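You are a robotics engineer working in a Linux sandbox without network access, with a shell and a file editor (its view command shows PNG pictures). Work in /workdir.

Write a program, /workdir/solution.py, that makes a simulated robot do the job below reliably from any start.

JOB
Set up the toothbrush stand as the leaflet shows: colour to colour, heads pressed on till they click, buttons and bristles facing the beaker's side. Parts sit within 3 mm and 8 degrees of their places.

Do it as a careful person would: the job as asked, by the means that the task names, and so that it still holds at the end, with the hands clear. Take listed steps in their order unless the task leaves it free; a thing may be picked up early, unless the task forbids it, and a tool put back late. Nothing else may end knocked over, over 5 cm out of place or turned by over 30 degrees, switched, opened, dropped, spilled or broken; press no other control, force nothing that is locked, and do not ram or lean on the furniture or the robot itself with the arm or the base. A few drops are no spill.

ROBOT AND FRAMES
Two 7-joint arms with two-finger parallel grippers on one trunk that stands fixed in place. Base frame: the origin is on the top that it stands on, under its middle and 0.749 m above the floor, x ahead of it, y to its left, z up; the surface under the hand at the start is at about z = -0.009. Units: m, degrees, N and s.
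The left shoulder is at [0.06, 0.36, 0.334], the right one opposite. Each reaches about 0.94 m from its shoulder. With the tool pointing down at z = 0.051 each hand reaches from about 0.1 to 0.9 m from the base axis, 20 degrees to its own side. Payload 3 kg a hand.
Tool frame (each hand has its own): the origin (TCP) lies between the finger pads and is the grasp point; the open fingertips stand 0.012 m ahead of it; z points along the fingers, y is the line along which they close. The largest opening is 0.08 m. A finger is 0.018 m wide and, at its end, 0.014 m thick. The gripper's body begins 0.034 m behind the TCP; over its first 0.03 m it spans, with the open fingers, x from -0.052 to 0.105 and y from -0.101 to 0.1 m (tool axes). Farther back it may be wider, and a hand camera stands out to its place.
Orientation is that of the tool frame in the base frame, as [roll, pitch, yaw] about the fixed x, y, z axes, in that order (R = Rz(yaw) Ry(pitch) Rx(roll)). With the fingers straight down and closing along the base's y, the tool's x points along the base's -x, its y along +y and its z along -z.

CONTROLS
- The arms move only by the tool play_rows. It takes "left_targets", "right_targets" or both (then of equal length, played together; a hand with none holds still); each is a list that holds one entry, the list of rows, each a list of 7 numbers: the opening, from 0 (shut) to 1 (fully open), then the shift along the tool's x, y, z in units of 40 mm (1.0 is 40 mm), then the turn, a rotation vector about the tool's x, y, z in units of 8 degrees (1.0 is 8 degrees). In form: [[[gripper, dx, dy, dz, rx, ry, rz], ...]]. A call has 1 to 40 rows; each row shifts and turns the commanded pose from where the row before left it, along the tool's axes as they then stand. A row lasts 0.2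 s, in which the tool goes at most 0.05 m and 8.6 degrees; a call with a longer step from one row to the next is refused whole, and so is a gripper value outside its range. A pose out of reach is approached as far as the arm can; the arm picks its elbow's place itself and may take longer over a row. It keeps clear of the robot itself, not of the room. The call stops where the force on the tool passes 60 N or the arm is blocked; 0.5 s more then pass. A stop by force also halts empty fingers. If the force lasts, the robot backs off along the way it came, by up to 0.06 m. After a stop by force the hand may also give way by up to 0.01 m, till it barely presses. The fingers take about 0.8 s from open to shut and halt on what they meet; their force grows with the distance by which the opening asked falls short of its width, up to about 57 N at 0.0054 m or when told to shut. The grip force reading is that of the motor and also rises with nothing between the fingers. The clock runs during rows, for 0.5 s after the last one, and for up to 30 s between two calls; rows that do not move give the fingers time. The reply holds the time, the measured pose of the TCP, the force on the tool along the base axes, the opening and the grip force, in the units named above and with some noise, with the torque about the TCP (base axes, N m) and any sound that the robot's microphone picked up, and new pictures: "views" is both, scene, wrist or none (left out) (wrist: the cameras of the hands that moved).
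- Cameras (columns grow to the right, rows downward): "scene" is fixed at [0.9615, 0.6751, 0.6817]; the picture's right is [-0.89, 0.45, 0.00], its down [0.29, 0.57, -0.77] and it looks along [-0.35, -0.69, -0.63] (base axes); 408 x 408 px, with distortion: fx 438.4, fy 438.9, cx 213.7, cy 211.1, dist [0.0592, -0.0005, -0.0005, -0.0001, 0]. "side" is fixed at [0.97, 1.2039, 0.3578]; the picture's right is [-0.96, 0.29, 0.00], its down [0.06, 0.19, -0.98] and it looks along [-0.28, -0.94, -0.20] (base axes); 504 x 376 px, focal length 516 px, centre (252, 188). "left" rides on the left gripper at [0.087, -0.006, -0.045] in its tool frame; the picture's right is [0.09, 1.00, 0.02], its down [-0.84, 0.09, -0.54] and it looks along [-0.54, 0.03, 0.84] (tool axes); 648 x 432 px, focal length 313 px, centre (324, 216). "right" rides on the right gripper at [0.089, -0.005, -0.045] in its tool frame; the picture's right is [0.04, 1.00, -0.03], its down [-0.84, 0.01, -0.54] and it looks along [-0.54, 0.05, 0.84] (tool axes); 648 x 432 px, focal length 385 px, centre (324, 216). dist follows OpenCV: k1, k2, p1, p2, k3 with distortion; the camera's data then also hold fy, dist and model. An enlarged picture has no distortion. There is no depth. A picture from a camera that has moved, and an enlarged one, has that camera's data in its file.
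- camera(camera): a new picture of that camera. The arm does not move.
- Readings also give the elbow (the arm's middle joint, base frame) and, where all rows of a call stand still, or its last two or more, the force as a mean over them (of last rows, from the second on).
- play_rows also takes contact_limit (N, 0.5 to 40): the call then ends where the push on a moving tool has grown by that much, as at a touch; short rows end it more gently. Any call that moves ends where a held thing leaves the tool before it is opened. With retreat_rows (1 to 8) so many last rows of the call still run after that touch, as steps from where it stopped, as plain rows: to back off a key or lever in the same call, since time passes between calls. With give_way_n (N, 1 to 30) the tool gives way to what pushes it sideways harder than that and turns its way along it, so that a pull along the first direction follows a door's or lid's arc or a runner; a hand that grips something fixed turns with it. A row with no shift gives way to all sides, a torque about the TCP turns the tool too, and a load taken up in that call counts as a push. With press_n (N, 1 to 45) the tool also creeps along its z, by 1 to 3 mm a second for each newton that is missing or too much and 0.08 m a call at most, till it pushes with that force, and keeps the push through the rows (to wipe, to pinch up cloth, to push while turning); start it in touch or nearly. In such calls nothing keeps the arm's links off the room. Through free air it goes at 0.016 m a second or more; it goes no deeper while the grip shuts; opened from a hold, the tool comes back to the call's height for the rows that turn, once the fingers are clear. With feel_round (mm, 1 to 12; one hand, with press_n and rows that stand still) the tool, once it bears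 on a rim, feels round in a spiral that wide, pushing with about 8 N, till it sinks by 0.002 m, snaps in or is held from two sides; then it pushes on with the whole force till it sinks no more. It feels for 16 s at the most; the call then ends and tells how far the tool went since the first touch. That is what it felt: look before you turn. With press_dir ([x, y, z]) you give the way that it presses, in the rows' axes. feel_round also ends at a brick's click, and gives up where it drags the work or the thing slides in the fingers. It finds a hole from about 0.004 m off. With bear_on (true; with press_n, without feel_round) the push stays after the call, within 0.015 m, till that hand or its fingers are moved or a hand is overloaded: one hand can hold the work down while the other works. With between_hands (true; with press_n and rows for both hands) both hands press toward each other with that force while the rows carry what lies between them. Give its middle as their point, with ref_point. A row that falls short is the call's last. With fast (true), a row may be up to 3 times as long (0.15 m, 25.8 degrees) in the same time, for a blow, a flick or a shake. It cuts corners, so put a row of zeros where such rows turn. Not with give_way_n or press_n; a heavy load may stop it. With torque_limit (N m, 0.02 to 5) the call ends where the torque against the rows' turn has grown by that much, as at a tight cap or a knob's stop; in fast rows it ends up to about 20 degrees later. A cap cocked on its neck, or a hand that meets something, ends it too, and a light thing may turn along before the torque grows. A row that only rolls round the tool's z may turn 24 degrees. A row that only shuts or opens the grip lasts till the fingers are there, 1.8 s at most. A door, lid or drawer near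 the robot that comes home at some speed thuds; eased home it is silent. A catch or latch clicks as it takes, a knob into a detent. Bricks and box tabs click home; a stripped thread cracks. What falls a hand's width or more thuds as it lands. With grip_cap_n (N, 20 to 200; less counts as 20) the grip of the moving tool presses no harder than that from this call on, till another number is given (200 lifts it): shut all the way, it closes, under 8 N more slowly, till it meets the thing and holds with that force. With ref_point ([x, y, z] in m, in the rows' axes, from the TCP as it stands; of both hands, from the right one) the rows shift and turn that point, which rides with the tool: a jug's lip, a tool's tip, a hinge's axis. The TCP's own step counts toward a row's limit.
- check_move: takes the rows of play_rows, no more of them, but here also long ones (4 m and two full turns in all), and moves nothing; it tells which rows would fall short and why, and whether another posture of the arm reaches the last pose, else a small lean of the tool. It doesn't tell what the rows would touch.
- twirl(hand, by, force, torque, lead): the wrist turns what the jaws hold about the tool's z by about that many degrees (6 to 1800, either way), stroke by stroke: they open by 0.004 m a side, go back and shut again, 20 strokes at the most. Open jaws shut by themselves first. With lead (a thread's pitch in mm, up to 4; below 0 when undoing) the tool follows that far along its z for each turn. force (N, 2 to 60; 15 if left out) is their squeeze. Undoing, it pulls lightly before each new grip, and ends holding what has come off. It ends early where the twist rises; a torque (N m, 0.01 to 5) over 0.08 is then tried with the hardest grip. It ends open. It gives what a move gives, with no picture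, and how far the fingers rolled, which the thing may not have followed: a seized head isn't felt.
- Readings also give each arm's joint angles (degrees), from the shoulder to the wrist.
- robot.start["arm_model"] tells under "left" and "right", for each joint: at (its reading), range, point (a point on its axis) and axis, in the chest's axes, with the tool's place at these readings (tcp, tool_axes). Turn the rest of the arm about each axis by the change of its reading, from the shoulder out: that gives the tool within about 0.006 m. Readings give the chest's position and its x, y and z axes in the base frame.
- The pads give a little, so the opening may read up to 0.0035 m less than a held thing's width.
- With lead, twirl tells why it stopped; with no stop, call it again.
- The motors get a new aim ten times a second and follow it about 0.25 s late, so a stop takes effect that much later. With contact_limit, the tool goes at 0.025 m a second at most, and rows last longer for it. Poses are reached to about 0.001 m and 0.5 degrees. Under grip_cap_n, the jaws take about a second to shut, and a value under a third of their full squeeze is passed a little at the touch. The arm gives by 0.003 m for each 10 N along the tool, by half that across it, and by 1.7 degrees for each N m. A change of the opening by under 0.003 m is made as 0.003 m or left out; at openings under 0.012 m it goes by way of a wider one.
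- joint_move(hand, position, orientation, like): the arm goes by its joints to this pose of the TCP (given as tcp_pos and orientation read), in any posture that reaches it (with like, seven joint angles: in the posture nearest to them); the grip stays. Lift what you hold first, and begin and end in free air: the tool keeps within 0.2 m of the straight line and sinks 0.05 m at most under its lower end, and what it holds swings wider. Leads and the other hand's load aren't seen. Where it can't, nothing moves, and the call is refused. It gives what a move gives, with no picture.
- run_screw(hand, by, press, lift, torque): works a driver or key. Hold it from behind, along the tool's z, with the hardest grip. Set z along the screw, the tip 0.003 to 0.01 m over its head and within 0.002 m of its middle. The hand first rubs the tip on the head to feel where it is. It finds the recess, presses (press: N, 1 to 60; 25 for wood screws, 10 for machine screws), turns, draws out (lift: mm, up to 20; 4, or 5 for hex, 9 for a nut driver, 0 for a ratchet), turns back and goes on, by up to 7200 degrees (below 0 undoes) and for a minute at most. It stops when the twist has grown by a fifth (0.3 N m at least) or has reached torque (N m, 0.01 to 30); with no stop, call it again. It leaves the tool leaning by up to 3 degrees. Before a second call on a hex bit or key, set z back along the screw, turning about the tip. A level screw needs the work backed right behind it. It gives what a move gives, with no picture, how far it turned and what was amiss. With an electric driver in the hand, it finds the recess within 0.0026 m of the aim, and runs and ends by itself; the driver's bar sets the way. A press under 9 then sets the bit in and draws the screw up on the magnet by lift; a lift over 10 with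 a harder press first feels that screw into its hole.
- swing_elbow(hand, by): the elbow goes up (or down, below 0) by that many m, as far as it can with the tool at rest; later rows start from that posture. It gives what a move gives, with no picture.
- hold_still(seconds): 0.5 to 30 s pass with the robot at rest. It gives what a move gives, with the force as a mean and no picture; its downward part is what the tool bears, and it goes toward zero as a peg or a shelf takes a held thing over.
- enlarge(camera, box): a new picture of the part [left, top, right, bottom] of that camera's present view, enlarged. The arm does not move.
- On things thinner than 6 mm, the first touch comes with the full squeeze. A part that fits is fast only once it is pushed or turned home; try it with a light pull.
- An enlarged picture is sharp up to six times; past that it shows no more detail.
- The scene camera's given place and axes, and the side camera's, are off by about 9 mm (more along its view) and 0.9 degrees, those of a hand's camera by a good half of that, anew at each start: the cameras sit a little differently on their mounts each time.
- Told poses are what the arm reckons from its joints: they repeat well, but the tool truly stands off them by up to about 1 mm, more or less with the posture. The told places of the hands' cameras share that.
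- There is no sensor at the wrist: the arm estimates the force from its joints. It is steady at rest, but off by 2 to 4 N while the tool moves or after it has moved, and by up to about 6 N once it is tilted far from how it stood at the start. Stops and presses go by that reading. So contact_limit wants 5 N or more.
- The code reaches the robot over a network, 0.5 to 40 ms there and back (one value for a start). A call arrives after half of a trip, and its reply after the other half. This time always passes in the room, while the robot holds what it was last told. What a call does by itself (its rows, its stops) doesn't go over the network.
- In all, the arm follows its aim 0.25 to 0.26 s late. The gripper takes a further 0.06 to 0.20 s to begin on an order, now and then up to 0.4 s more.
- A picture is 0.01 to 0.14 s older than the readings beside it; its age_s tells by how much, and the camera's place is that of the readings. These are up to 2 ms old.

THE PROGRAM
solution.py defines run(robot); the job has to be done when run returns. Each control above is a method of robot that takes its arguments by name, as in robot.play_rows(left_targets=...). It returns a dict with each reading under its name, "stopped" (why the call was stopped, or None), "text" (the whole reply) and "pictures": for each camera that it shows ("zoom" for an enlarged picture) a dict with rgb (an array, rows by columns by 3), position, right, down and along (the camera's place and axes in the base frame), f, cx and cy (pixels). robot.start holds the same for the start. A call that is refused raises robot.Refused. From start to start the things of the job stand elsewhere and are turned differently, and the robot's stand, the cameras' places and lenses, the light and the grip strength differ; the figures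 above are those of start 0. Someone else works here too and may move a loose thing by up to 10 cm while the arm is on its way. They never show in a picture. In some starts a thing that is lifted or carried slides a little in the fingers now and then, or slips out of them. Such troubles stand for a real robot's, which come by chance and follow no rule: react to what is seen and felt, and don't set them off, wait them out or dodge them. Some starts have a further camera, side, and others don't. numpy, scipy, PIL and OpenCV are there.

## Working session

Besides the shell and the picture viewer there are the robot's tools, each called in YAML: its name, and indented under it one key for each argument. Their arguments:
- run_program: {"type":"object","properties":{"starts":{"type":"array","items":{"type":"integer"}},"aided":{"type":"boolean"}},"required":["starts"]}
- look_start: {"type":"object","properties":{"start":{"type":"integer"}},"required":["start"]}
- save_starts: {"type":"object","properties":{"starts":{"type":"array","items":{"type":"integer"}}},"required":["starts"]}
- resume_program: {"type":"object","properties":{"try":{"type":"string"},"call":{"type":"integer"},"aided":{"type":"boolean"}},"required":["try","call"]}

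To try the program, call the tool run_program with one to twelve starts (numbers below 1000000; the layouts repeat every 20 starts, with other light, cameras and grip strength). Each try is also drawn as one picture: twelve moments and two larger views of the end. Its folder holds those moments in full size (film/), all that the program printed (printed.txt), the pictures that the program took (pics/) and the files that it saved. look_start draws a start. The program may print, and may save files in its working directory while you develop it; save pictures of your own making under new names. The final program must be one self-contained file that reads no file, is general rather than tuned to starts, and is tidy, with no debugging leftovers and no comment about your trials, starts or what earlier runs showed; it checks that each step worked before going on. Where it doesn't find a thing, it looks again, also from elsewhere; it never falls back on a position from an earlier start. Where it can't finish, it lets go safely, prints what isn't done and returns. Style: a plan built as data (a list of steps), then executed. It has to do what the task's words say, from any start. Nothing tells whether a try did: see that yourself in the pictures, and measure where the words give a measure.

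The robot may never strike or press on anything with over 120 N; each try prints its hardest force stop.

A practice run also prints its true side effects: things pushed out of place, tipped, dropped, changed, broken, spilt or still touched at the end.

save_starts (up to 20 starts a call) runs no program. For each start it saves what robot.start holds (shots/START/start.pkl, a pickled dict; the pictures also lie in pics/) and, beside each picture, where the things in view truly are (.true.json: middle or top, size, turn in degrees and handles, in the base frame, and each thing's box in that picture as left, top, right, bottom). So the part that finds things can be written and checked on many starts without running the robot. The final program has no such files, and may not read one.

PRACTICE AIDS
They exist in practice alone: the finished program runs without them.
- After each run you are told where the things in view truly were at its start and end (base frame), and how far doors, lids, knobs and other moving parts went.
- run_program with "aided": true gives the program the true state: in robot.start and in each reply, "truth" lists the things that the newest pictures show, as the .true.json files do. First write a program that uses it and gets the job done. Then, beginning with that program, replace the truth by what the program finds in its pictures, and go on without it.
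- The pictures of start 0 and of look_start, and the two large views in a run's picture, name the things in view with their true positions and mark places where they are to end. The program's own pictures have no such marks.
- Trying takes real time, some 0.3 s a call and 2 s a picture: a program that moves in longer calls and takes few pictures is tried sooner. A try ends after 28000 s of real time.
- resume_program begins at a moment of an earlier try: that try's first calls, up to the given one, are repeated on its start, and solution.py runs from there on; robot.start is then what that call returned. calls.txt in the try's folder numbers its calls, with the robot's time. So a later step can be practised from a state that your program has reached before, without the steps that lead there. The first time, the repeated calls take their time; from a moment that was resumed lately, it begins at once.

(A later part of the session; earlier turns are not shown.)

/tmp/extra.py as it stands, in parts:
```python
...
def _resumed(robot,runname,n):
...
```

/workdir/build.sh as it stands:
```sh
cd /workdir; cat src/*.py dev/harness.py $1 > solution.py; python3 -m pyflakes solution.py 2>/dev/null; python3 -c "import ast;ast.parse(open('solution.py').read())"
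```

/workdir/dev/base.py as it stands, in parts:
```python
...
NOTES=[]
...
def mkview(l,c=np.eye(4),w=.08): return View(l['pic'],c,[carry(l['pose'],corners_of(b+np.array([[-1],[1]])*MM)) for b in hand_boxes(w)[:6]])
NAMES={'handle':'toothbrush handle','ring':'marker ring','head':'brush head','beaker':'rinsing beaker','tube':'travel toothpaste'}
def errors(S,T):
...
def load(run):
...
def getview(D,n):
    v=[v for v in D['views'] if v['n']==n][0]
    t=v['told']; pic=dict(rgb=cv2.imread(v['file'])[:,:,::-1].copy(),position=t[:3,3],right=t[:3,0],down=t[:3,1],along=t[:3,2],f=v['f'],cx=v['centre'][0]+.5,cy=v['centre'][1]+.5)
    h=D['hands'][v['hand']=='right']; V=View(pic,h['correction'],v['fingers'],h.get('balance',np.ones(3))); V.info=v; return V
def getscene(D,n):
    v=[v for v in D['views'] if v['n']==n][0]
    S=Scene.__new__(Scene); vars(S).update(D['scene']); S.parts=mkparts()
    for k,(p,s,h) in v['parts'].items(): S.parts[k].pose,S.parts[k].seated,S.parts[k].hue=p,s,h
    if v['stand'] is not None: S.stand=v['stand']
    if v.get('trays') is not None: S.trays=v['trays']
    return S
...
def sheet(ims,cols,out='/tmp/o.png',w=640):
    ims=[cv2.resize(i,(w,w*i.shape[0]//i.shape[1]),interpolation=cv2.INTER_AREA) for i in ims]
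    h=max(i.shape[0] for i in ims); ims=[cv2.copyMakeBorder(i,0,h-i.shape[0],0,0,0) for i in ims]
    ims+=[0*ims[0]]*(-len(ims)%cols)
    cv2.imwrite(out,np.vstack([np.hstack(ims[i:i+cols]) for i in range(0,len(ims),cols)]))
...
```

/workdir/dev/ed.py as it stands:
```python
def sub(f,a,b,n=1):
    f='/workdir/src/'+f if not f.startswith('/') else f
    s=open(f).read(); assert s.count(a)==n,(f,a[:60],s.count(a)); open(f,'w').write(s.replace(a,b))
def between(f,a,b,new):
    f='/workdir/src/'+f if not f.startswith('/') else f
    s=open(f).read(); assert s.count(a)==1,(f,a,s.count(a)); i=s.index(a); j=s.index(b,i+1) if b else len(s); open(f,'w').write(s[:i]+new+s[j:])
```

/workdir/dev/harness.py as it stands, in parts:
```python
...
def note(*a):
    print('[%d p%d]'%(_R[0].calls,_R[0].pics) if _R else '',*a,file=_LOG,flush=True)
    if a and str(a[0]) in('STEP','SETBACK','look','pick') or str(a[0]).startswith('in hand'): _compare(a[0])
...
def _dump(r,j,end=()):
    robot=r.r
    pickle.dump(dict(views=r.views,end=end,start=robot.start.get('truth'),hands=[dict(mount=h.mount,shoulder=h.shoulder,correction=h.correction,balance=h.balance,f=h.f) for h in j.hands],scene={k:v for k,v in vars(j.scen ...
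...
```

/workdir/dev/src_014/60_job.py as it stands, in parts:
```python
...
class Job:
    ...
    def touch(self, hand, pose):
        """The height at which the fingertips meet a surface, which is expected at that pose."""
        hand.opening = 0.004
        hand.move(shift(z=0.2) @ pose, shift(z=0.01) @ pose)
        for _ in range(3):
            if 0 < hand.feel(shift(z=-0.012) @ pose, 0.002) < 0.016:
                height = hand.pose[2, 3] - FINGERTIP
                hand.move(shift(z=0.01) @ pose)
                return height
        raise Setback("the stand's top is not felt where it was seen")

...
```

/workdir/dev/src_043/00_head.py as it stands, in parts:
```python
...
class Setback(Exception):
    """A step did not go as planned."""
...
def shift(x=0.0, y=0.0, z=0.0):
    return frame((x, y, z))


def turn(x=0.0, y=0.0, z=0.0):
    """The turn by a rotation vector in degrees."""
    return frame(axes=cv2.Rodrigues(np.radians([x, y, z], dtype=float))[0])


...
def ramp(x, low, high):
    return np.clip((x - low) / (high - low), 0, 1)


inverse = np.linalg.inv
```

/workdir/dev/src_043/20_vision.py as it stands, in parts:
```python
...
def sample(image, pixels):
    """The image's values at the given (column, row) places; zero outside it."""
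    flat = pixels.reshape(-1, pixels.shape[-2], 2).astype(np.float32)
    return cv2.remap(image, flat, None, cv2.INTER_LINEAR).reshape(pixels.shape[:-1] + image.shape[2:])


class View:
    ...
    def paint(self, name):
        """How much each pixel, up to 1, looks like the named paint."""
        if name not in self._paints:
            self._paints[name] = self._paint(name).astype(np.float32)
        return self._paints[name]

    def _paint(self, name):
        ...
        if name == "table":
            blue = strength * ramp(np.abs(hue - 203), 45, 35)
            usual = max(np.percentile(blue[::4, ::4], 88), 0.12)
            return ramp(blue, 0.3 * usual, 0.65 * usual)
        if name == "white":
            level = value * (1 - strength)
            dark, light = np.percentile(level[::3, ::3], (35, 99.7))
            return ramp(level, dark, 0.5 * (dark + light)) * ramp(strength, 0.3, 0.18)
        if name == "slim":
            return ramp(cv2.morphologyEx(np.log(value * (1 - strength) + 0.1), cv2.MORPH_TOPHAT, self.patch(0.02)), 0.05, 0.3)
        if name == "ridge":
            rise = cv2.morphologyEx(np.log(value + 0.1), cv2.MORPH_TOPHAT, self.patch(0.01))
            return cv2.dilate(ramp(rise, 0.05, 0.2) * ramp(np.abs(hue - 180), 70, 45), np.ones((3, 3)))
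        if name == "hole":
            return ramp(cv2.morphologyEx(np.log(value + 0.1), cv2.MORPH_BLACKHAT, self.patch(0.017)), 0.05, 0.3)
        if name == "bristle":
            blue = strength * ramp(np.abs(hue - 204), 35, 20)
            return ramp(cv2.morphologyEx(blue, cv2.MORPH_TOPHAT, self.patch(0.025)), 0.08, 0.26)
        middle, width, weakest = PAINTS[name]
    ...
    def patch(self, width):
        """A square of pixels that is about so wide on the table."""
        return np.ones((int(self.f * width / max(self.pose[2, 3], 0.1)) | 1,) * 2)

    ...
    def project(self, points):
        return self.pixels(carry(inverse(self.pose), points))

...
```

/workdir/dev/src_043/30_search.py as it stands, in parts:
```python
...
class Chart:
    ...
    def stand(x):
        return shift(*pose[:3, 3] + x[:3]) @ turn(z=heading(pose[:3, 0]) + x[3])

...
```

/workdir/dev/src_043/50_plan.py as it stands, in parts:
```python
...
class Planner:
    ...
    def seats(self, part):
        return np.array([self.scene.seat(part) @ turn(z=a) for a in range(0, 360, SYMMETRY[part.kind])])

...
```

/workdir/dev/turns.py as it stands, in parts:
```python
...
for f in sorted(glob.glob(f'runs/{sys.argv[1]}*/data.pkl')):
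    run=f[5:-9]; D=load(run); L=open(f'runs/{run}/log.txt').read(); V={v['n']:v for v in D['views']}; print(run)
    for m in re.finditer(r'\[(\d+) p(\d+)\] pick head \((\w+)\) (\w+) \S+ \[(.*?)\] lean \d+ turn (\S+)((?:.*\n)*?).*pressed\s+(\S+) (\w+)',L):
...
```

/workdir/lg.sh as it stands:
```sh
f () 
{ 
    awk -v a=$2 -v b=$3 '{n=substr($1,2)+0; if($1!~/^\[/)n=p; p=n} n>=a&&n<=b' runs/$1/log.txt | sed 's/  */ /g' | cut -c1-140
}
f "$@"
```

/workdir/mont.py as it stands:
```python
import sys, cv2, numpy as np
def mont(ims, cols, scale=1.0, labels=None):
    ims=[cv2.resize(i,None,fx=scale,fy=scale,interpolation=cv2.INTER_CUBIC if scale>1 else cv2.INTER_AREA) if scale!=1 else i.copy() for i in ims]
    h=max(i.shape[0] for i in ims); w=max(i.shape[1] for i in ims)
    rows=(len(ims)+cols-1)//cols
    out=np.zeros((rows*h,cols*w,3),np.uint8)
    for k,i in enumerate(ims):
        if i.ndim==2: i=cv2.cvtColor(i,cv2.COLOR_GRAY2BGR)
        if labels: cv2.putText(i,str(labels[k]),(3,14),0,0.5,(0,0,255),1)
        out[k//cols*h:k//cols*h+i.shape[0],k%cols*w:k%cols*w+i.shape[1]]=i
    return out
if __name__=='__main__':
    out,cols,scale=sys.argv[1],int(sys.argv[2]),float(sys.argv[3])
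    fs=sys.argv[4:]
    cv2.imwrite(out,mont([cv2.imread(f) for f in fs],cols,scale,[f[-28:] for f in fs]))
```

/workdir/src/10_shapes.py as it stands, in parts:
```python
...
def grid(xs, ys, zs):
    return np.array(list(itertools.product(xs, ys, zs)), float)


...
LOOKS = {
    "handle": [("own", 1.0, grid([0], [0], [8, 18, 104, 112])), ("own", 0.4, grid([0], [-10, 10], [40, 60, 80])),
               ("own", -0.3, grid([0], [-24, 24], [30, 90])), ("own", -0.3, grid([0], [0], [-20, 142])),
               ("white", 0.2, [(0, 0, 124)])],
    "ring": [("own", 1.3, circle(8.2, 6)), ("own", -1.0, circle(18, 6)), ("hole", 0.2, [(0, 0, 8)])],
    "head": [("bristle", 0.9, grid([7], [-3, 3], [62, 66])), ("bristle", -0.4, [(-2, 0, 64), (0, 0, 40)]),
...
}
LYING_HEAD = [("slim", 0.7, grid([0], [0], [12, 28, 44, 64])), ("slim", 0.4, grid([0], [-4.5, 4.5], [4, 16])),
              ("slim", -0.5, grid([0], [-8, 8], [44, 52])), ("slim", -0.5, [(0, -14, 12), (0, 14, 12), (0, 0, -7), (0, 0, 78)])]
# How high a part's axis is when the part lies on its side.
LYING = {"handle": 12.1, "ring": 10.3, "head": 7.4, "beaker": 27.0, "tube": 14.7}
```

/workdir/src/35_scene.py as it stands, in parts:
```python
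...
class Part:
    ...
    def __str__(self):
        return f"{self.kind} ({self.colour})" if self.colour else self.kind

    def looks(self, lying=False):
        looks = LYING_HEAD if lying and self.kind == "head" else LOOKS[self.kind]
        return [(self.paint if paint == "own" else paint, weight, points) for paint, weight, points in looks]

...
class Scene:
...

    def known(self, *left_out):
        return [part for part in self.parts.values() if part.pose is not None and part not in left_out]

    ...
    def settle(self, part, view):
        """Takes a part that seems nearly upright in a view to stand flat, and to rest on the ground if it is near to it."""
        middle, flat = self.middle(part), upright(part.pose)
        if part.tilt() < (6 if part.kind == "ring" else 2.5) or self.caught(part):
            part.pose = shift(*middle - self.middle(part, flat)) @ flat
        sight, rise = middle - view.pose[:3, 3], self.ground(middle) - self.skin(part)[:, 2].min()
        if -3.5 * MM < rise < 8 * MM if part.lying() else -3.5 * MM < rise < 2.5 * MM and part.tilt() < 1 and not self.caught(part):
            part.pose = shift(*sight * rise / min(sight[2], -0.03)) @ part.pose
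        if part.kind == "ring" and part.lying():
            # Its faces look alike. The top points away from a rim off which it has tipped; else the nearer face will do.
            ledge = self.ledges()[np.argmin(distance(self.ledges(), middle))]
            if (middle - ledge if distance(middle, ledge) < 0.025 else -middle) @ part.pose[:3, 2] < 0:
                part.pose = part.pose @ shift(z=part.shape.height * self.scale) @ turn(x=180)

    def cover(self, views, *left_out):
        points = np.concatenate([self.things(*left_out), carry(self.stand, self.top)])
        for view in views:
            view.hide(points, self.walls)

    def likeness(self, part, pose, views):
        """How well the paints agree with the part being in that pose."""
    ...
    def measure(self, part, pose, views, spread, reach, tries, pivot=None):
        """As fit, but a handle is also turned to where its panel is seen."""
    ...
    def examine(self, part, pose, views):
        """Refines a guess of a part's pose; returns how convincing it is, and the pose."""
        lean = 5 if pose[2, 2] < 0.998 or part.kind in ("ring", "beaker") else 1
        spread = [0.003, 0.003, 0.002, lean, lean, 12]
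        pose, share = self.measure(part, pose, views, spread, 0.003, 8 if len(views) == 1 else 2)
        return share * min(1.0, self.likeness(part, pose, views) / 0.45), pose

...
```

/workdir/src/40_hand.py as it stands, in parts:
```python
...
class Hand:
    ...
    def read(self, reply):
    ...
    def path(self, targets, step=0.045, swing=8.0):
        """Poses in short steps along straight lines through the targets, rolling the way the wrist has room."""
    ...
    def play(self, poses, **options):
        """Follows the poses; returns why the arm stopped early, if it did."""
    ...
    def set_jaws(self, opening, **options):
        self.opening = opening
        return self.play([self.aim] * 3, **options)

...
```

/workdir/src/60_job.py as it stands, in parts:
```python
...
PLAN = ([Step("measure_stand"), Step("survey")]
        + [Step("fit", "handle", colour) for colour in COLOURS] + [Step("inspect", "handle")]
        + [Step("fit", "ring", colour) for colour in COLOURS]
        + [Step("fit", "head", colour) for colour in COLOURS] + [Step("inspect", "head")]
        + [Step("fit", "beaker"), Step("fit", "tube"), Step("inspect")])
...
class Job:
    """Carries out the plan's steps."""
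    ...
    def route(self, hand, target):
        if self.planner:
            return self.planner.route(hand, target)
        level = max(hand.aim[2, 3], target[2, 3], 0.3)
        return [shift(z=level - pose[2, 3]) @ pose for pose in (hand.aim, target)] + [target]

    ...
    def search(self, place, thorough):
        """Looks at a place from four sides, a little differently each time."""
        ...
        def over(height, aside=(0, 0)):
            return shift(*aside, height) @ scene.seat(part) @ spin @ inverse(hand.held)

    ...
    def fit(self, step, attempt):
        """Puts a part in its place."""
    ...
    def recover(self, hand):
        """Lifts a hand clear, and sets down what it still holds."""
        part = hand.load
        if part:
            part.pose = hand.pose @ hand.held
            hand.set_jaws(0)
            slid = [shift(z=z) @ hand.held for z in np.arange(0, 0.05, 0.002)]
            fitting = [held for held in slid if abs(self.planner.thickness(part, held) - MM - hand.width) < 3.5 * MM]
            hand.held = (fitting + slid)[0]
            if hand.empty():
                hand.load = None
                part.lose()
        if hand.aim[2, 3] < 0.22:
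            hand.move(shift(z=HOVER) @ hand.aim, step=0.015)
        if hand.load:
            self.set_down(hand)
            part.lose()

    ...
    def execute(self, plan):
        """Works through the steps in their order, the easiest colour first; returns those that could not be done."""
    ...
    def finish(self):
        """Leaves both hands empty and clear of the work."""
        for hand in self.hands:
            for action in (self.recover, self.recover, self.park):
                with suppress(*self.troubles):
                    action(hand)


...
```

View /tmp/o.png

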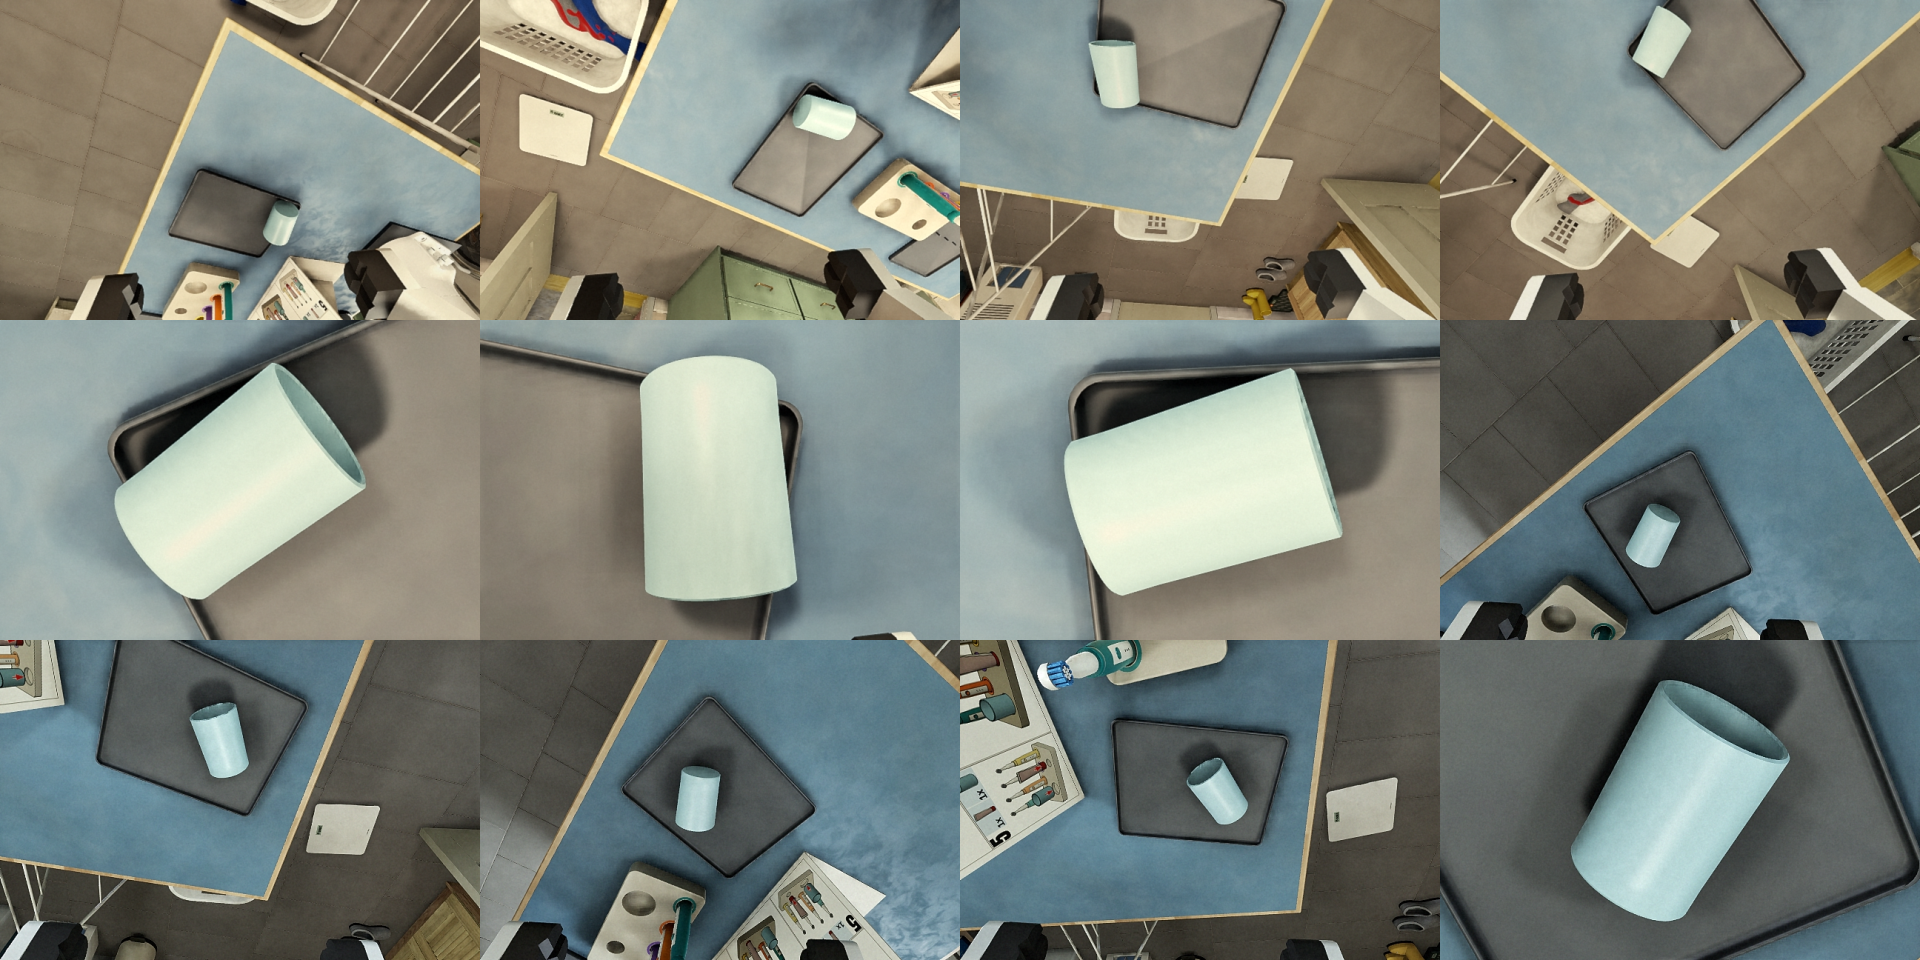

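```bash
cd /workdir && cat dev/mkres.py dev/resume.py dev/x_drop.py; cat > /tmp/e.py <<'E'
exec(open('/workdir/dev/ed.py').read())
between('10_shapes.py','LYING_HEAD = ','# How high a part','''LYING_LOOKS = {
    **LOOKS,
    "head": [("slim", 0.7, grid([0], [0], [12, 28, 44, 64])), ("slim", 0.4, grid([0], [-4.5, 4.5], [4, 16])),
             ("slim", -0.5, grid([0], [-8, 8], [44, 52])), ("slim", -0.5, [(0, -14, 12), (0, 14, 12), (0, 0, -7), (0, 0, 78)])],
    "beaker": [("stout", 1.0, grid([0], [-20, 0, 20], [3, 37, 66])), ("stout", -0.6, grid([-10], [-42, 42], [10, 37, 65])),
               ("stout", -0.4, grid([0], [-15, 15], [-20, 95]))],
}
''')
sub('35_scene.py','LYING_HEAD if lying and self.kind == "head" else LOOKS[self.kind]','(LYING_LOOKS if lying else LOOKS)[self.kind]')
sub('20_vision.py','''        if name == "ridge":''','''        if name == "stout":
            cream = strength * ramp(np.abs(hue - 45), 50, 30)
            return ramp(cv2.morphologyEx(np.log(rgb[..., 1] + 30), cv2.MORPH_TOPHAT, self.patch(0.11)), 0.08, 0.28) * ramp(cream, 0.12, 0.06)
        if name == "ridge":''')
sub('35_scene.py','''        pose, share = self.measure(part, pose, views, spread, 0.003, 8 if len(views) == 1 else 2)
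''','''        guesses = [pose, self.reversed(part, pose)][:1 + (part.kind == "beaker" and pose[2, 2] < 0.7)]
        fits = [self.measure(part, guess, views, spread, 0.003, 8 if len(views) == 1 else 2) for guess in guesses]
        pose, share = max(fits, key=lambda fit: fit[1])
''')
sub('35_scene.py','part.pose = part.pose @ shift(z=part.shape.height * self.scale) @ turn(x=180)','part.pose = self.reversed(part, part.pose)')
sub('35_scene.py','''    def known(self, *left_out):''','''    def reversed(self, part, pose):
        """The pose with the part's ends changed over."""
        return pose @ shift(z=part.shape.height * self.scale) @ turn(x=180)

    def known(self, *left_out):''')
sub('60_job.py','''            hand.set_jaws(0)
            slid =''','''            hand.opening = 0
            hand.play([hand.aim] * 12)
            slid =''')
E
python3 /tmp/e.py; cat > /tmp/t.py <<'E'
exec(open('dev/base.py').read())
ims=[]
for run,sets,close in(('052_start306',[range(84,88),range(88,92),range(92,96),range(100,104),range(105,109),range(111,115),range(115,119)],(109,110,119)),('044_start291',[range(76,80),range(80,84)],(84,85))):
    D=load(run)
    for ns in sets:
        V=[getview(D,n) for n in ns]; S=getscene(D,ns[-1]); p=S.parts['beaker',None]; p.pose=None; NOTES.clear()
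        v=V[0].pose; c=v[:3,3]+v[:3,2]*(S.table+.03-v[2,3])/v[2,2]
        t0=time.time(); S.search(V,c,lambda *a:getview(D,close[0]),True); print(run,ns,c,'%.1f'%(time.time()-t0),[n for n in NOTES if 'beaker' in n or 'closer' in n])
        if p.pose is not None: P=p.pose
        ims.append(cv2.cvtColor(np.uint8(255*V[1].paint('stout')),cv2.COLOR_GRAY2BGR))
    for n in close:
        V=getview(D,n); S.cover([V],p); print(n,S.likeness(p,P,[V]),S.fit(p,P,[V],[.003]*3+[5,5,1],.003,8)[1],S.fit(p,S.reversed(p,P),[V],[.003]*3+[5,5,1],.003,8)[1])
E
python3 /tmp/t.py
```

```text
# python3 dev/mkres.py run n extra.py
import sys,pickle,base64,os
run,n,extra=sys.argv[1],int(sys.argv[2]),sys.argv[3]
D=pickle.load(open(f'/workdir/runs/{run}/data.pkl','rb')); s=pickle.load(open('/workdir/shots/0/start.pkl','rb'))
d=dict(view=[v for v in D['views'] if v['n']==n][0],scene=D['scene'],hands=D['hands'],base={k:v for k,v in s.items() if k!='pictures'})
open('/tmp/extra.py','w').write('\n_DATA=%r\n'%base64.b64encode(pickle.dumps(d))+open('/workdir/dev/resume.py').read()+open(extra).read())
os.system('sh /workdir/build.sh /tmp/extra.py')

def _resumed(robot,runname,n):
    import os
    r=_Robot(robot); _R.append(r)
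    D=pickle.loads(__import__('base64').b64decode(_DATA))
    base=dict(D['base']); base.update({k:v for k,v in robot.start.items() if k!='pictures'}); base['pictures']={}
    r.start=base; j=Job(r); r.start.update({k:v for k,v in D['base'].items() if 'joint' in k})
    v=D['view']; S=Scene.__new__(Scene); vars(S).update(D['scene']); S.parts=j.parts
    for k,(p,s,h) in v['parts'].items(): S.parts[k].pose,S.parts[k].seated,S.parts[k].hue=p,s,h
    S.stand,S.trays=v['stand'],v['trays']; j.scene=S
    for h,d in zip(j.hands,D['hands']): h.mount,h.shoulder,h.correction,h.balance=d['mount'],d['shoulder'],d['correction'],d['balance']
    j.planner=Planner(S,j.hands,j.reaches); j.finished|=set(PLAN[:2])
    if all(p.seated for p in j.parts.values() if p.kind=='handle'): j.finished.add(Step('inspect','handle'))
    return r,j

_carry=Job.carry_to_seat; _DROP={}
def _carry2(self,hand,height):
    if not _DROP:
        import os,re
        rng=np.random.default_rng(int(abs(self.scene.stand[0,3])*1e6)); _DROP['rng']=rng
        ks=list(rng.permutation(['handle','ring','head'])[:1])+list(rng.permutation(['head','beaker','tube'])[:1])
        for k in ks: _DROP[k]=int(rng.integers(0,4)) if k in('handle','ring','head') else 0
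    part=hand.load; _DROP[part.kind]=_DROP.get(part.kind,-1)-1
    if _DROP[part.kind]==-1:
        goal=self.planner.goal(hand,part,inverse(hand.held),hand.release,self.planner.seats(part))[1]
        route=self.route(hand,shift(z=height)@goal@inverse(hand.held)); n=int(len(route)*max(0,_DROP['rng'].uniform(-.4,.5)))
        if n: hand.move(*route[:n])
        note('SETBACK forced drop',part,(hand.pose@hand.held)[:3,3]*1e3)
        hand.set_jaws(hand.release); hand.move(shift(z=.03)@hand.aim); hand.set_jaws(0)
        raise Setback('dropped')
    return _carry(self,hand,height)
Job.carry_to_seat=_carry2
_MAXP=190
052_start306 range(84, 88) [ 0.59 -0.5   0.02] 2.4 ['  beaker 0.58 0.89 [ 451.12 -423.73   21.45] 0.04', '     closer 0.42 [ 452.02 -423.17   20.97] 0.04', '  beaker 0.55 0.04 [ 364.74 -253.21   16.98] 0.99', '  beaker 0.52 0.06 [ 386.18 -291.38   49.12] -0.05', '  beaker 0.50 0.69 [ 434.02 -346.69   25.45] -0.08', '     closer 0.46 [ 452.01 -423.15   21.  ] 0.04', '  beaker 0.49 0.08 [ 683.91 -299.77   14.62] 0.09']
052_start306 range(88, 92) [ 0.5  -0.34  0.02] 2.4 ['  beaker 0.67 0.90 [ 451.36 -423.6    21.87] 0.03', '     closer 0.47 [ 452.   -423.13   21.05] 0.04', '  beaker 0.63 0.11 [ 349.9  -100.58   14.46] 0.04', '  beaker 0.60 0.22 [420.61 -86.15  21.33] 0.06', '  beaker 0.58 0.90 [ 451.18 -423.19   21.77] 0.03', '     closer 0.47 [ 451.99 -423.12   21.08] 0.04', '  beaker 0.56 0.04 [336.3  -86.39  50.44] -0.05']
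052_start306 range(92, 96) [ 0.51 -0.04  0.02] 2.1 ['  beaker 0.51 0.11 [ 586.15 -266.52   15.69] -0.04', '  beaker 0.50 0.02 [ 357.32 -239.12   18.88] -0.04', '  beaker 0.49 0.04 [316.67 194.11  22.25] -0.0', '  beaker 0.49 0.04 [303.91 198.68  16.2 ] 0.1', '  beaker 0.48 0.04 [ 387.51 -282.45   23.7 ] 0.04']
052_start306 range(100, 104) [ 0.59 -0.5   0.02] 2.5 ['  beaker 0.58 0.85 [ 451.23 -423.84   21.26] 0.04', '     closer 0.47 [ 452.   -423.13   21.05] 0.04', '  beaker 0.53 0.09 [ 687.66 -296.81   15.15] 0.04', '  beaker 0.50 0.08 [ 605.2  -240.08   41.82] 0.07', '  beaker 0.49 0.05 [ 621.96 -217.15   20.65] -0.07', '  beaker 0.47 0.86 [ 451.08 -423.39   20.93] 0.04', '     closer 0.47 [ 452.   -423.13   21.05] 0.04']
052_start306 range(105, 109) [ 0.5  -0.34  0.02] 2.3 ['  beaker 0.59 0.19 [408.12 -84.86  22.1 ] -0.04', '  beaker 0.58 0.92 [ 451.51 -423.3    21.69] 0.04', '     closer 0.47 [ 452.01 -423.15   21.  ] 0.04', '  beaker 0.55 0.11 [415.74 -95.61  52.7 ] -0.04', '  beaker 0.51 0.05 [370.7  -67.92  16.86] 0.06', '  beaker 0.51 0.12 [349.51 -83.76  17.46] 0.11']
052_start306 range(111, 115) [ 0.45 -0.42  0.02] 1.6 ['  beaker 0.69 0.87 [ 451.44 -423.55   21.46] 0.04', '     closer 0.47 [ 452.   -423.12   21.06] 0.04', '  beaker 0.65 0.07 [ 164.26 -285.35   20.66] 1.0', '  beaker 0.64 0.05 [ 164.98 -319.2    20.47] 0.99', '  beaker 0.63 0.11 [ 170.45 -267.21   20.49] 0.99', '  beaker 0.63 0.02 [ 159.56 -313.55   21.85] 0.99']
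052_start306 range(115, 119) [ 0.5  -0.34  0.02] 2.7 ['  beaker 0.63 0.93 [ 451.26 -423.45   22.36] 0.02', '     closer 0.47 [ 451.99 -423.12   21.07] 0.04', '  beaker 0.57 0.23 [341.87 -96.11  24.27] -0.14', '  beaker 0.54 0.06 [ 375.16 -130.47   46.85] -0.03', '  beaker 0.54 0.05 [ 367.66 -152.36   44.41] -0.12', '  beaker 0.54 0.93 [ 451.14 -423.11   22.33] 0.03', '     closer 0.47 [ 451.99 -423.11   21.09] 0.04']Traceback (most recent call last):
  File "/tmp/t.py", line 12, in <module>
    V=getview(D,n); S.cover([V],p); print(n,S.likeness(p,P,[V]),S.fit(p,P,[V],[.003]*3+[5,5,1],.003,8)[1],S.fit(p,S.reversed(p,P),[V],[.003]*3+[5,5,1],.003,8)[1])
                                                         ^
NameError: name 'P' is not defined. Did you mean: 'p'?
```

```bash
cd /workdir && cat > /tmp/t2.py <<'E'
exec(open('dev/base.py').read())
ims=[]
for run,ns in(('052_start306',(84,85,109,110)),('044_start291',(76,80,84,85))):
    D=load(run)
    for n in ns:
        V=getview(D,n); rgb=cv2.GaussianBlur(V.rgb.astype(np.float32),(0,0),.7); hsv=cv2.cvtColor((rgb+4)*np.float32(V.balance/255),cv2.COLOR_RGB2HSV)
        t=[t for t in V.info['truth'] if t['name']=='rinsing beaker'][0]; c=np.array(t['centre'])
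        print(n,sample(hsv,V.project(c+np.array([[0,0,0],[.015,0,0],[-.015,0,0],[0,-.1,-.025]]))).round(2).tolist().__str__().replace('0000','')[:0],sample(hsv,V.project(c+np.array([[0,0,0],[.018,0,0],[-.018,0,0],[0,-.13,-.025]]))).ravel())
        ims.append(cv2.cvtColor(np.uint8(255*V.paint('stout')),cv2.COLOR_GRAY2BGR))
sheet(ims,4,w=400)
E
python3 /tmp/t2.py
```

```text
84  [170.2    0.07   0.89 180.84   0.15   0.73 170.75   0.08   0.9  205.2    0.21   0.7 ]
85  [172.15   0.08   1.   173.25   0.08   1.   179.89   0.09   0.95 205.16   0.2    0.8 ]
109  [173.74   0.07   0.95 176.26   0.08   0.93 182.22   0.1    0.9    0.     0.     0.  ]
110  [172.95   0.08   0.88 176.74   0.09   0.86 178.2    0.1    0.88   0.     0.     0.  ]
76  [192.48   0.12   0.86 189.95   0.11   0.85 195.75   0.12   0.88 205.13   0.34   0.35]
80  [191.45   0.13   0.88 193.01   0.12   0.87 191.52   0.11   0.87 202.36   0.32   0.34]
84  [192.08   0.15   0.89 195.33   0.1    0.94 190.64   0.17   0.84   0.     0.     0.  ]
85  [145.69   0.06   0.02 239.     0.14   0.03 187.01   0.18   0.02   0.     0.     0.  ]
```

View /tmp/o.png

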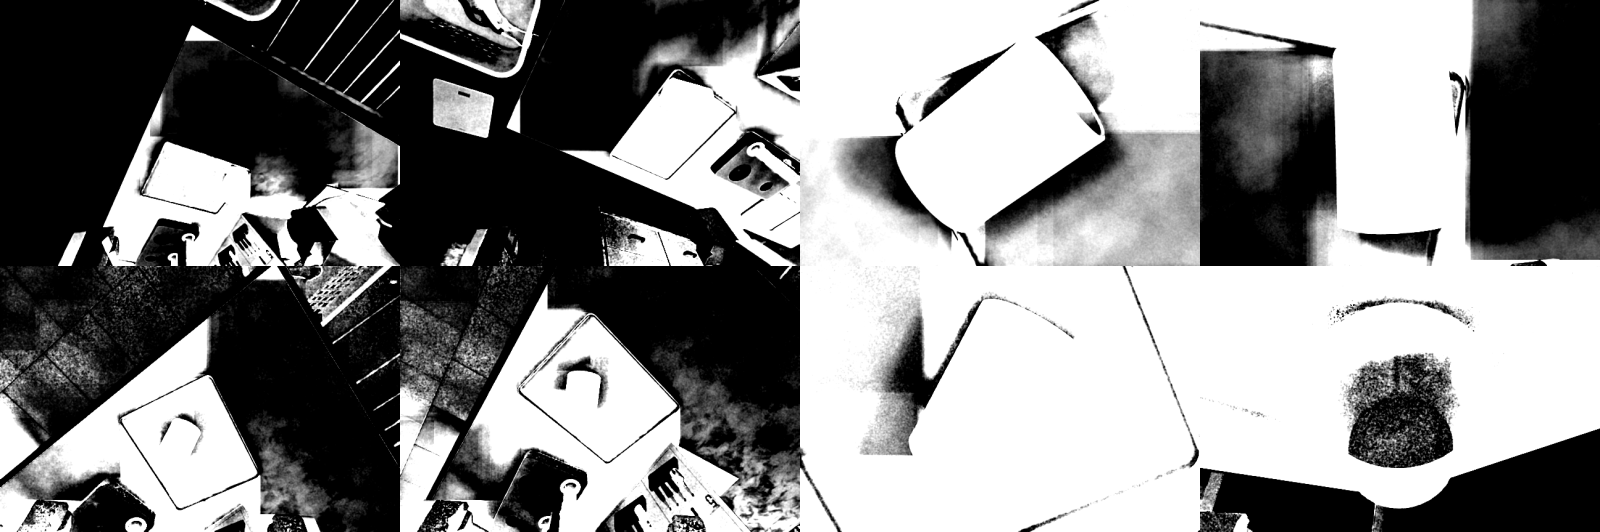

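```bash
cd /workdir && cat > /tmp/e.py <<'E'
exec(open('/workdir/dev/ed.py').read())
between('20_vision.py','''        if name == "stout":''','''        if name == "ridge":''','')
sub('20_vision.py','''        if name == "slim":''','''        if name == "mint":
            level = value * (1 - strength)
            return ramp(level / np.percentile(level[::3, ::3], 99.7), 0.4, 0.85) * ramp(strength * ramp(np.abs(hue - 175), 50, 30), 0.01, 0.04)
        if name == "slim":''')
sub('10_shapes.py','"stout"','"mint"',3)
E
python3 /tmp/e.py; sed -i "s/'stout'/'mint'/" /tmp/t.py /tmp/t2.py; python3 /tmp/t.py | cut -c1-330
```

```text
052_start306 range(84, 88) [ 0.59 -0.5   0.02] 0.9 ['  beaker 0.68 0.89 [ 451.27 -423.64   22.16] 0.04', '     closer 0.76 [ 452.   -423.13   21.05] 0.04']
052_start306 range(88, 92) [ 0.5  -0.34  0.02] 1.1 ['  beaker 0.65 0.90 [ 451.37 -423.26   22.71] 0.03', '     closer 0.77 [ 451.99 -423.1    21.1 ] 0.04']
052_start306 range(92, 96) [ 0.51 -0.04  0.02] 0.7 []
052_start306 range(100, 104) [ 0.59 -0.5   0.02] 1.1 ['  beaker 0.70 0.79 [ 451.66 -424.67   22.22] 0.03', '     closer 0.76 [ 452.02 -423.16   20.98] 0.04']
052_start306 range(105, 109) [ 0.5  -0.34  0.02] 1.1 ['  beaker 0.69 0.73 [ 450.96 -420.68   24.91] 0.04', '     closer 0.82 [ 451.73 -422.86   22.19] 0.04']
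052_start306 range(111, 115) [ 0.45 -0.42  0.02] 1.0 ['  beaker 0.72 0.87 [ 451.39 -423.13   21.25] 0.04', '     closer 0.78 [ 451.99 -423.12   21.07] 0.04']
052_start306 range(115, 119) [ 0.5  -0.34  0.02] 1.1 ['  beaker 0.66 0.93 [ 451.31 -423.21   23.24] 0.02', '     closer 0.77 [ 451.98 -423.11   21.12] 0.04']
109 0.82386404 0.7651245551601423 0.46543778801843316
110 0.7691105 0.8470588235294118 0.5384615384615384
119 0.83223677 0.7978723404255319 0.46788990825688076
044_start291 range(76, 80) [ 0.78 -0.28  0.02] 0.7 ['  beaker 0.71 0.91 [ 723.02 -258.75   24.37] 0.03', '     closer 0.85 [ 723.06 -258.65   23.89] 0.03']
044_start291 range(80, 84) [ 0.67 -0.27  0.02] 0.9 ['  beaker 0.66 0.93 [ 722.81 -258.97   24.98] 0.03', '     closer 0.85 [ 723.06 -258.65   23.9 ] 0.03']
84 0.8146069 0.8404255319148937 0.5
85 -0.007965168 0.879245283018868 0.5707964601769911
```

```bash
cd /workdir && cat dev/x_rings.py; sed -n 70,100p dev/harness.py
```

```text
def run(robot):
    r,j=_resumed(robot,0,0)
    try: j.execute([s for s in PLAN if s.kind=='ring'])
    except _Abort: pass
    _dump(r,j); note([(t['centre'],t['yaw'],t['tilt']) for t in robot.camera(camera='scene')['truth'] if t['name'] in('marker ring','brush head tray')])
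_MAXP=75
        if not ts: bad.append(k); continue
        t=ts[COLOURS.index(c)] if len(ts)==4 and k!='head' else min(ts,key=lambda t:distance(t['centre'],m))
        e=distance(t['centre'],m)*1e3; y=abs(wrap(t['yaw']-st['yaw'],SYMMETRY[k]))*(SYMMETRY[k]>90); worst=np.maximum(worst,[e,max(y,min(t['tilt'],180-t['tilt']))])
        if e>3 or y>6 or (min(t['tilt'],180-t['tilt']) if k=='ring' else t['tilt'])>6: bad.append('%s %s y%d t%d'%(p,(t['centre']-m)*1e3,y,t['tilt']))
    note('JUDGE',worst,bad)
def _dump(r,j,end=()):
    robot=r.r
    pickle.dump(dict(views=r.views,end=end,start=robot.start.get('truth'),hands=[dict(mount=h.mount,shoulder=h.shoulder,correction=h.correction,balance=h.balance,f=h.f) for h in j.hands],scene={k:v for k,v in vars(j.scene).items() if k!='parts'} if j.scene else None),open('data.pkl','wb'))
_run=run
def run(robot):
    try: _run(r)
    except _Abort: note('ABORT END')
    except Exception: note(traceback.format_exc()); raise
    finally:
        j=_J[0]; end=[]
        if r.aided:
            for cam in('scene','left','right'): end.append(robot.camera(camera=cam)['truth'])
        if end: _judge(end)
        import resource; note('END cpu %.0f rss %d'%(time.process_time()-t0,resource.getrusage(0).ru_maxrss/1e3),[str(p) for p in j.parts.values() if not p.seated])
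        _dump(r,j,end)
```

```bash
cd /workdir && cat > dev/x_rest.py <<'E'

def run(robot):
    r,j=_resumed(robot,0,0)
    try: print(j.execute([s for s in PLAN if s.action=='fit' and s.kind!='tube'])); j.finish()
    except _Abort: pass
    _dump(r,j); print(j.setbacks)
_MAXP=75
E
python3 dev/mkres.py 052_start306 84 dev/x_rest.py
```

```text
(no output)
```

resume_program:
  try: "052_start306"
  call: 467
  aided: true

```text
start 306: the program ran to its end; ended at 813 s after 52 calls; force stops 0; side effects: none; picture: runs/053_start306/film.png
truly, at the start (base frame, m): toothbrush stand middle [0.511, -0.038, 0.005], turned 88.0 degrees; toothbrush handle middle [0.527, -0.311, 0.071], turned 101.0 degrees; marker ring middle [0.516, 0.245, -0.001], turned 1.0 degrees; toothbrush handle middle [0.5, -0.393, 0.071], turned 6.0 degrees; marker ring middle [0.621, 0.332, -0.005], turned -146.0 degrees; toothbrush handle middle [0.455, -0.272, 0.071], turned -139.0 degrees; marker ring middle [0.714, 0.274, -0.005], turned -104.0 degrees; toothbrush handle middle [0.425, -0.382, 0.071], turned -148.0 degrees; marker ring middle [0.454, 0.188, -0.001], turned 97.0 degrees; rinsing beaker middle [0.596, -0.408, 0.033], turned -174.0 degrees; travel toothpaste middle [0.458, 0.351, 0.055], turned 101.0 degrees; brush head middle [0.544, 0.142, 0.03], turned 101.0 degrees; brush head middle [0.541, 0.191, 0.03], turned 114.0 degrees; brush head middle [0.574, 0.21, 0.03], turned 64.0 degrees; brush head middle [0.57, 0.262, 0.03], turned 108.0 degrees; brush head tray middle [0.563, 0.206, -0.002], turned 86.0 degrees
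truly, at the end (base frame, m): toothbrush stand middle [0.511, -0.038, 0.005], turned 88.0 degrees; toothbrush handle middle [0.466, -0.128, 0.075], turned 88.0 degrees; marker ring middle [0.466, -0.128, 0.126], turned -38.0 degrees; toothbrush handle middle [0.469, -0.068, 0.075], turned 88.0 degrees; marker ring middle [0.469, -0.068, 0.126], turned 168.0 degrees; toothbrush handle middle [0.471, -0.007, 0.075], turned 88.0 degrees; marker ring middle [0.472, -0.007, 0.126], turned -133.0 degrees; toothbrush handle middle [0.473, 0.054, 0.075], turned 89.0 degrees; marker ring middle [0.473, 0.054, 0.126], turned 77.0 degrees; rinsing beaker middle [0.541, -0.1, 0.046], turned -141.0 degrees; travel toothpaste middle [0.458, 0.351, 0.055], turned 101.0 degrees; brush head middle [0.468, -0.128, 0.167], turned 88.0 degrees; brush head middle [0.471, -0.068, 0.167], turned 88.0 degrees; brush head middle [0.475, 0.054, 0.167], turned 88.0 degrees; brush head middle [0.473, -0.007, 0.167], turned 88.0 degrees
[]
Counter()
```

```bash
cd /workdir && bash lg.sh 053_start306 0 300 | grep -v tray
```

```text
[2 p2] STEP fit beaker None 0 728.5 728.5
[16 p6] follow stand 0.91 [ 1. 0.7 -0. ] [0. 0. 0.1]
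[16 p6] beaker 0.37 -0.00 [235.5 505.3 22.4] 0.99
[16 p6] beaker 0.33 0.02 [233.9 472.9 21.5] 0.99
[16 p6] beaker 0.32 -0.01 [241.8 510.6 23.8] 0.99
[16 p6] beaker 0.31 0.01 [241. 417.7 22.6] 0.99
[16 p6] beaker 0.31 0.00 [237.9 434.1 20.5] 1.0
[30 p10] follow stand 0.94 [-0.1 0. 0. ] [ 0. -0. 0.]
[30 p10] beaker 0.65 0.90 [ 451.7 -423.1 22.7] 0.03
[31 p11] closer 0.71 [ 451.7 -423.8 23.8] -0.0
[31 p11] sits beaker [ -77.4 -327. 15.8] 0.0 0.0 90.2
[35 p12] look beaker 0.82 0.74 [ 0.3 0.4 -2.6] [ 0.3 1.3 -0. ]
[36 p12] pick beaker right 1.7 [ 439.1 -360.3 23.3] lean 34 turn 0 open 65.3
[39 p12] gripped 56.1 of 57.8 0.0 
[43 p13] in hand 0.79 [ 0. -0.6 0.4] [-0.9 -1.4 0. ] w 56.1
[43 p13] stand 0.92 [ 1.2 -0.9 -0. ]
[45 p13] stopped stopped in row 9 (right hand): the force on the tool changed by as much as was asked; the commanded pose now lies on the ro
[45 p13] lowered [-0.3 0.5 -0.5] [-0.6 0.6 -0.8]
[48 p14] look beaker 0.72 0.47 [-0.1 -0.3 -0.3] [0.1 0.4 0. ]
[48 p14] sits beaker [-0.4 0.3 -0.8] 0.0 0.0 0.4
```

```bash
cd /workdir; ls runs | wc -l; for f in runs/0*/log.txt; do grep -q "END cpu" $f && echo $f; done | wc -l; grep -H -B12 -E "SETBACK.*(held thing left|slipped out)" runs/0*/log.txt | grep -E "pick |SETBACK.*(held thing left|slipped out)" | sed 's/  */ /g; s#runs/##; s#/log.txt##' | cut -c1-120
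```

```text
135
69
015_start111-[289 p72] pick handle (orange) right 1.8 [168.4 -5.1 117.4] lean 0 turn -120 open 29.6
015_start111:[295 p72] SETBACK the right arm stopped in row 3 (right hand): the held thing left the tool; the commanded 
015_start113:[276 p70] SETBACK the left arm stopped in row 6 (left hand): the held thing left the tool; the commanded po
015_start115-[260 p63] pick ring (purple) left 7.3 [668.3 218.1 21.2] lean 35 turn -81 open 28.3
015_start115:[266 p63] SETBACK the left arm stopped in row 5 (left hand): the held thing left the tool; the commanded po
015_start115-[294 p75] pick ring (purple) left 0.7 [682.2 182.5 28.6] lean 8 turn 105 open 28.5
015_start115:[300 p75] SETBACK the left arm stopped in row 9 (left hand): the held thing left the tool; the commanded po
015_start115-[376 p116] pick ring (purple) left 0.6 [624.9 124. 33.1] lean 12 turn -170 open 28.3
015_start115:[382 p116] SETBACK the left arm stopped in row 4 (left hand): the held thing left the tool; the commanded p
015_start115-[463 p153] pick ring (purple) left 0.6 [640.1 104.3 34.5] lean 12 turn 140 open 28.5
015_start115:[469 p153] SETBACK the left arm stopped in row 10 (left hand): the held thing left the tool; the commanded 
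016_start133:[247 p54] SETBACK the left arm stopped in row 9 (left hand): the held thing left the tool; the commanded po
026_start125-[115 p34] pick handle (orange) left 1.4 [ 522.3 -178.1 118.4] lean 0 turn 90 open 28.4
026_start125:[119 p34] SETBACK the left arm stopped in row 5 (left hand): the held thing left the tool; the commanded po
030_start151-[145 p40] pick handle (yellow) right 2.3 [ 670.9 -292.8 120.7] lean 0 turn 180 open 32.0
030_start151:[149 p40] SETBACK the right arm stopped in row 4 (right hand): the held thing left the tool; the commanded 
031_start172-[143 p44] pick handle (purple) right 1.4 [ 518.5 -349.6 115.9] lean 0 turn 180 open 30.9
031_start172:[147 p44] SETBACK the right arm stopped in row 4 (right hand): the held thing left the tool; the commanded 
041_start213-[150 p40] pick handle (yellow) right 2.3 [ 541.9 -263.2 119.9] lean 0 turn 180 open 31.3
041_start213:[154 p40] SETBACK the right arm stopped in row 5 (right hand): the held thing left the tool; the commanded 
041_start233-[661 p155] pick tube left 1.6 [318.8 459.2 102.4] lean 15 turn -90 open 19.1
041_start233:[667 p155] SETBACK the left arm stopped in row 5 (left hand): the held thing left the tool; the commanded p
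052_start306-[456 p83] pick beaker right 1.3 [ 595.4 -408.1 56.6] lean 12 turn -37 open 65.3
052_start306:[462 p83] SETBACK the right arm stopped in row 4 (right hand): the held thing left the tool; the commanded 
```

```bash
cd /workdir; cat > dev/x_drop.py <<'E'

_carry=Job.carry_to_seat; _DROP={}
def _carry2(self,hand,height):
    if not _DROP:
        rng=np.random.default_rng(int(abs(self.scene.stand[0,3])*1e6)); _DROP['rng']=rng
        ks=list(rng.permutation(['handle','handle','ring'])[:1])+list(rng.permutation(['head','head','head','beaker','tube','tube'])[:1])
        for k in ks: _DROP[k]=int(rng.integers(0,4)) if k in('handle','ring','head') else 0
    part=hand.load; _DROP[part.kind]=_DROP.get(part.kind,-1)-1
    if _DROP[part.kind]==-1:
        goal=self.planner.goal(hand,part,inverse(hand.held),hand.release,self.planner.seats(part))[1]
        poses=hand.path(self.route(hand,shift(z=height)@goal@inverse(hand.held))); n=int(_DROP['rng'].integers(5,9)); poses=poses[:n+1]
        rows=hand.rows(poses)
        for row in list(rows.values())[0][0][-3:]: row[0]=min(1,(hand.release+.004)/.08)
        note('SETBACK forced drop',part,(poses[-3]@hand.held)[:3,3]*1e3)
        hand.read(hand.robot.play_rows(**rows)); hand.aim=poses[-1]; hand.set_jaws(0)
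        raise Setback('dropped')
    return _carry(self,hand,height)
Job.carry_to_seat=_carry2
_MAXP=220
E
sh build.sh dev/x_drop.py
```

```text
(no output)
```

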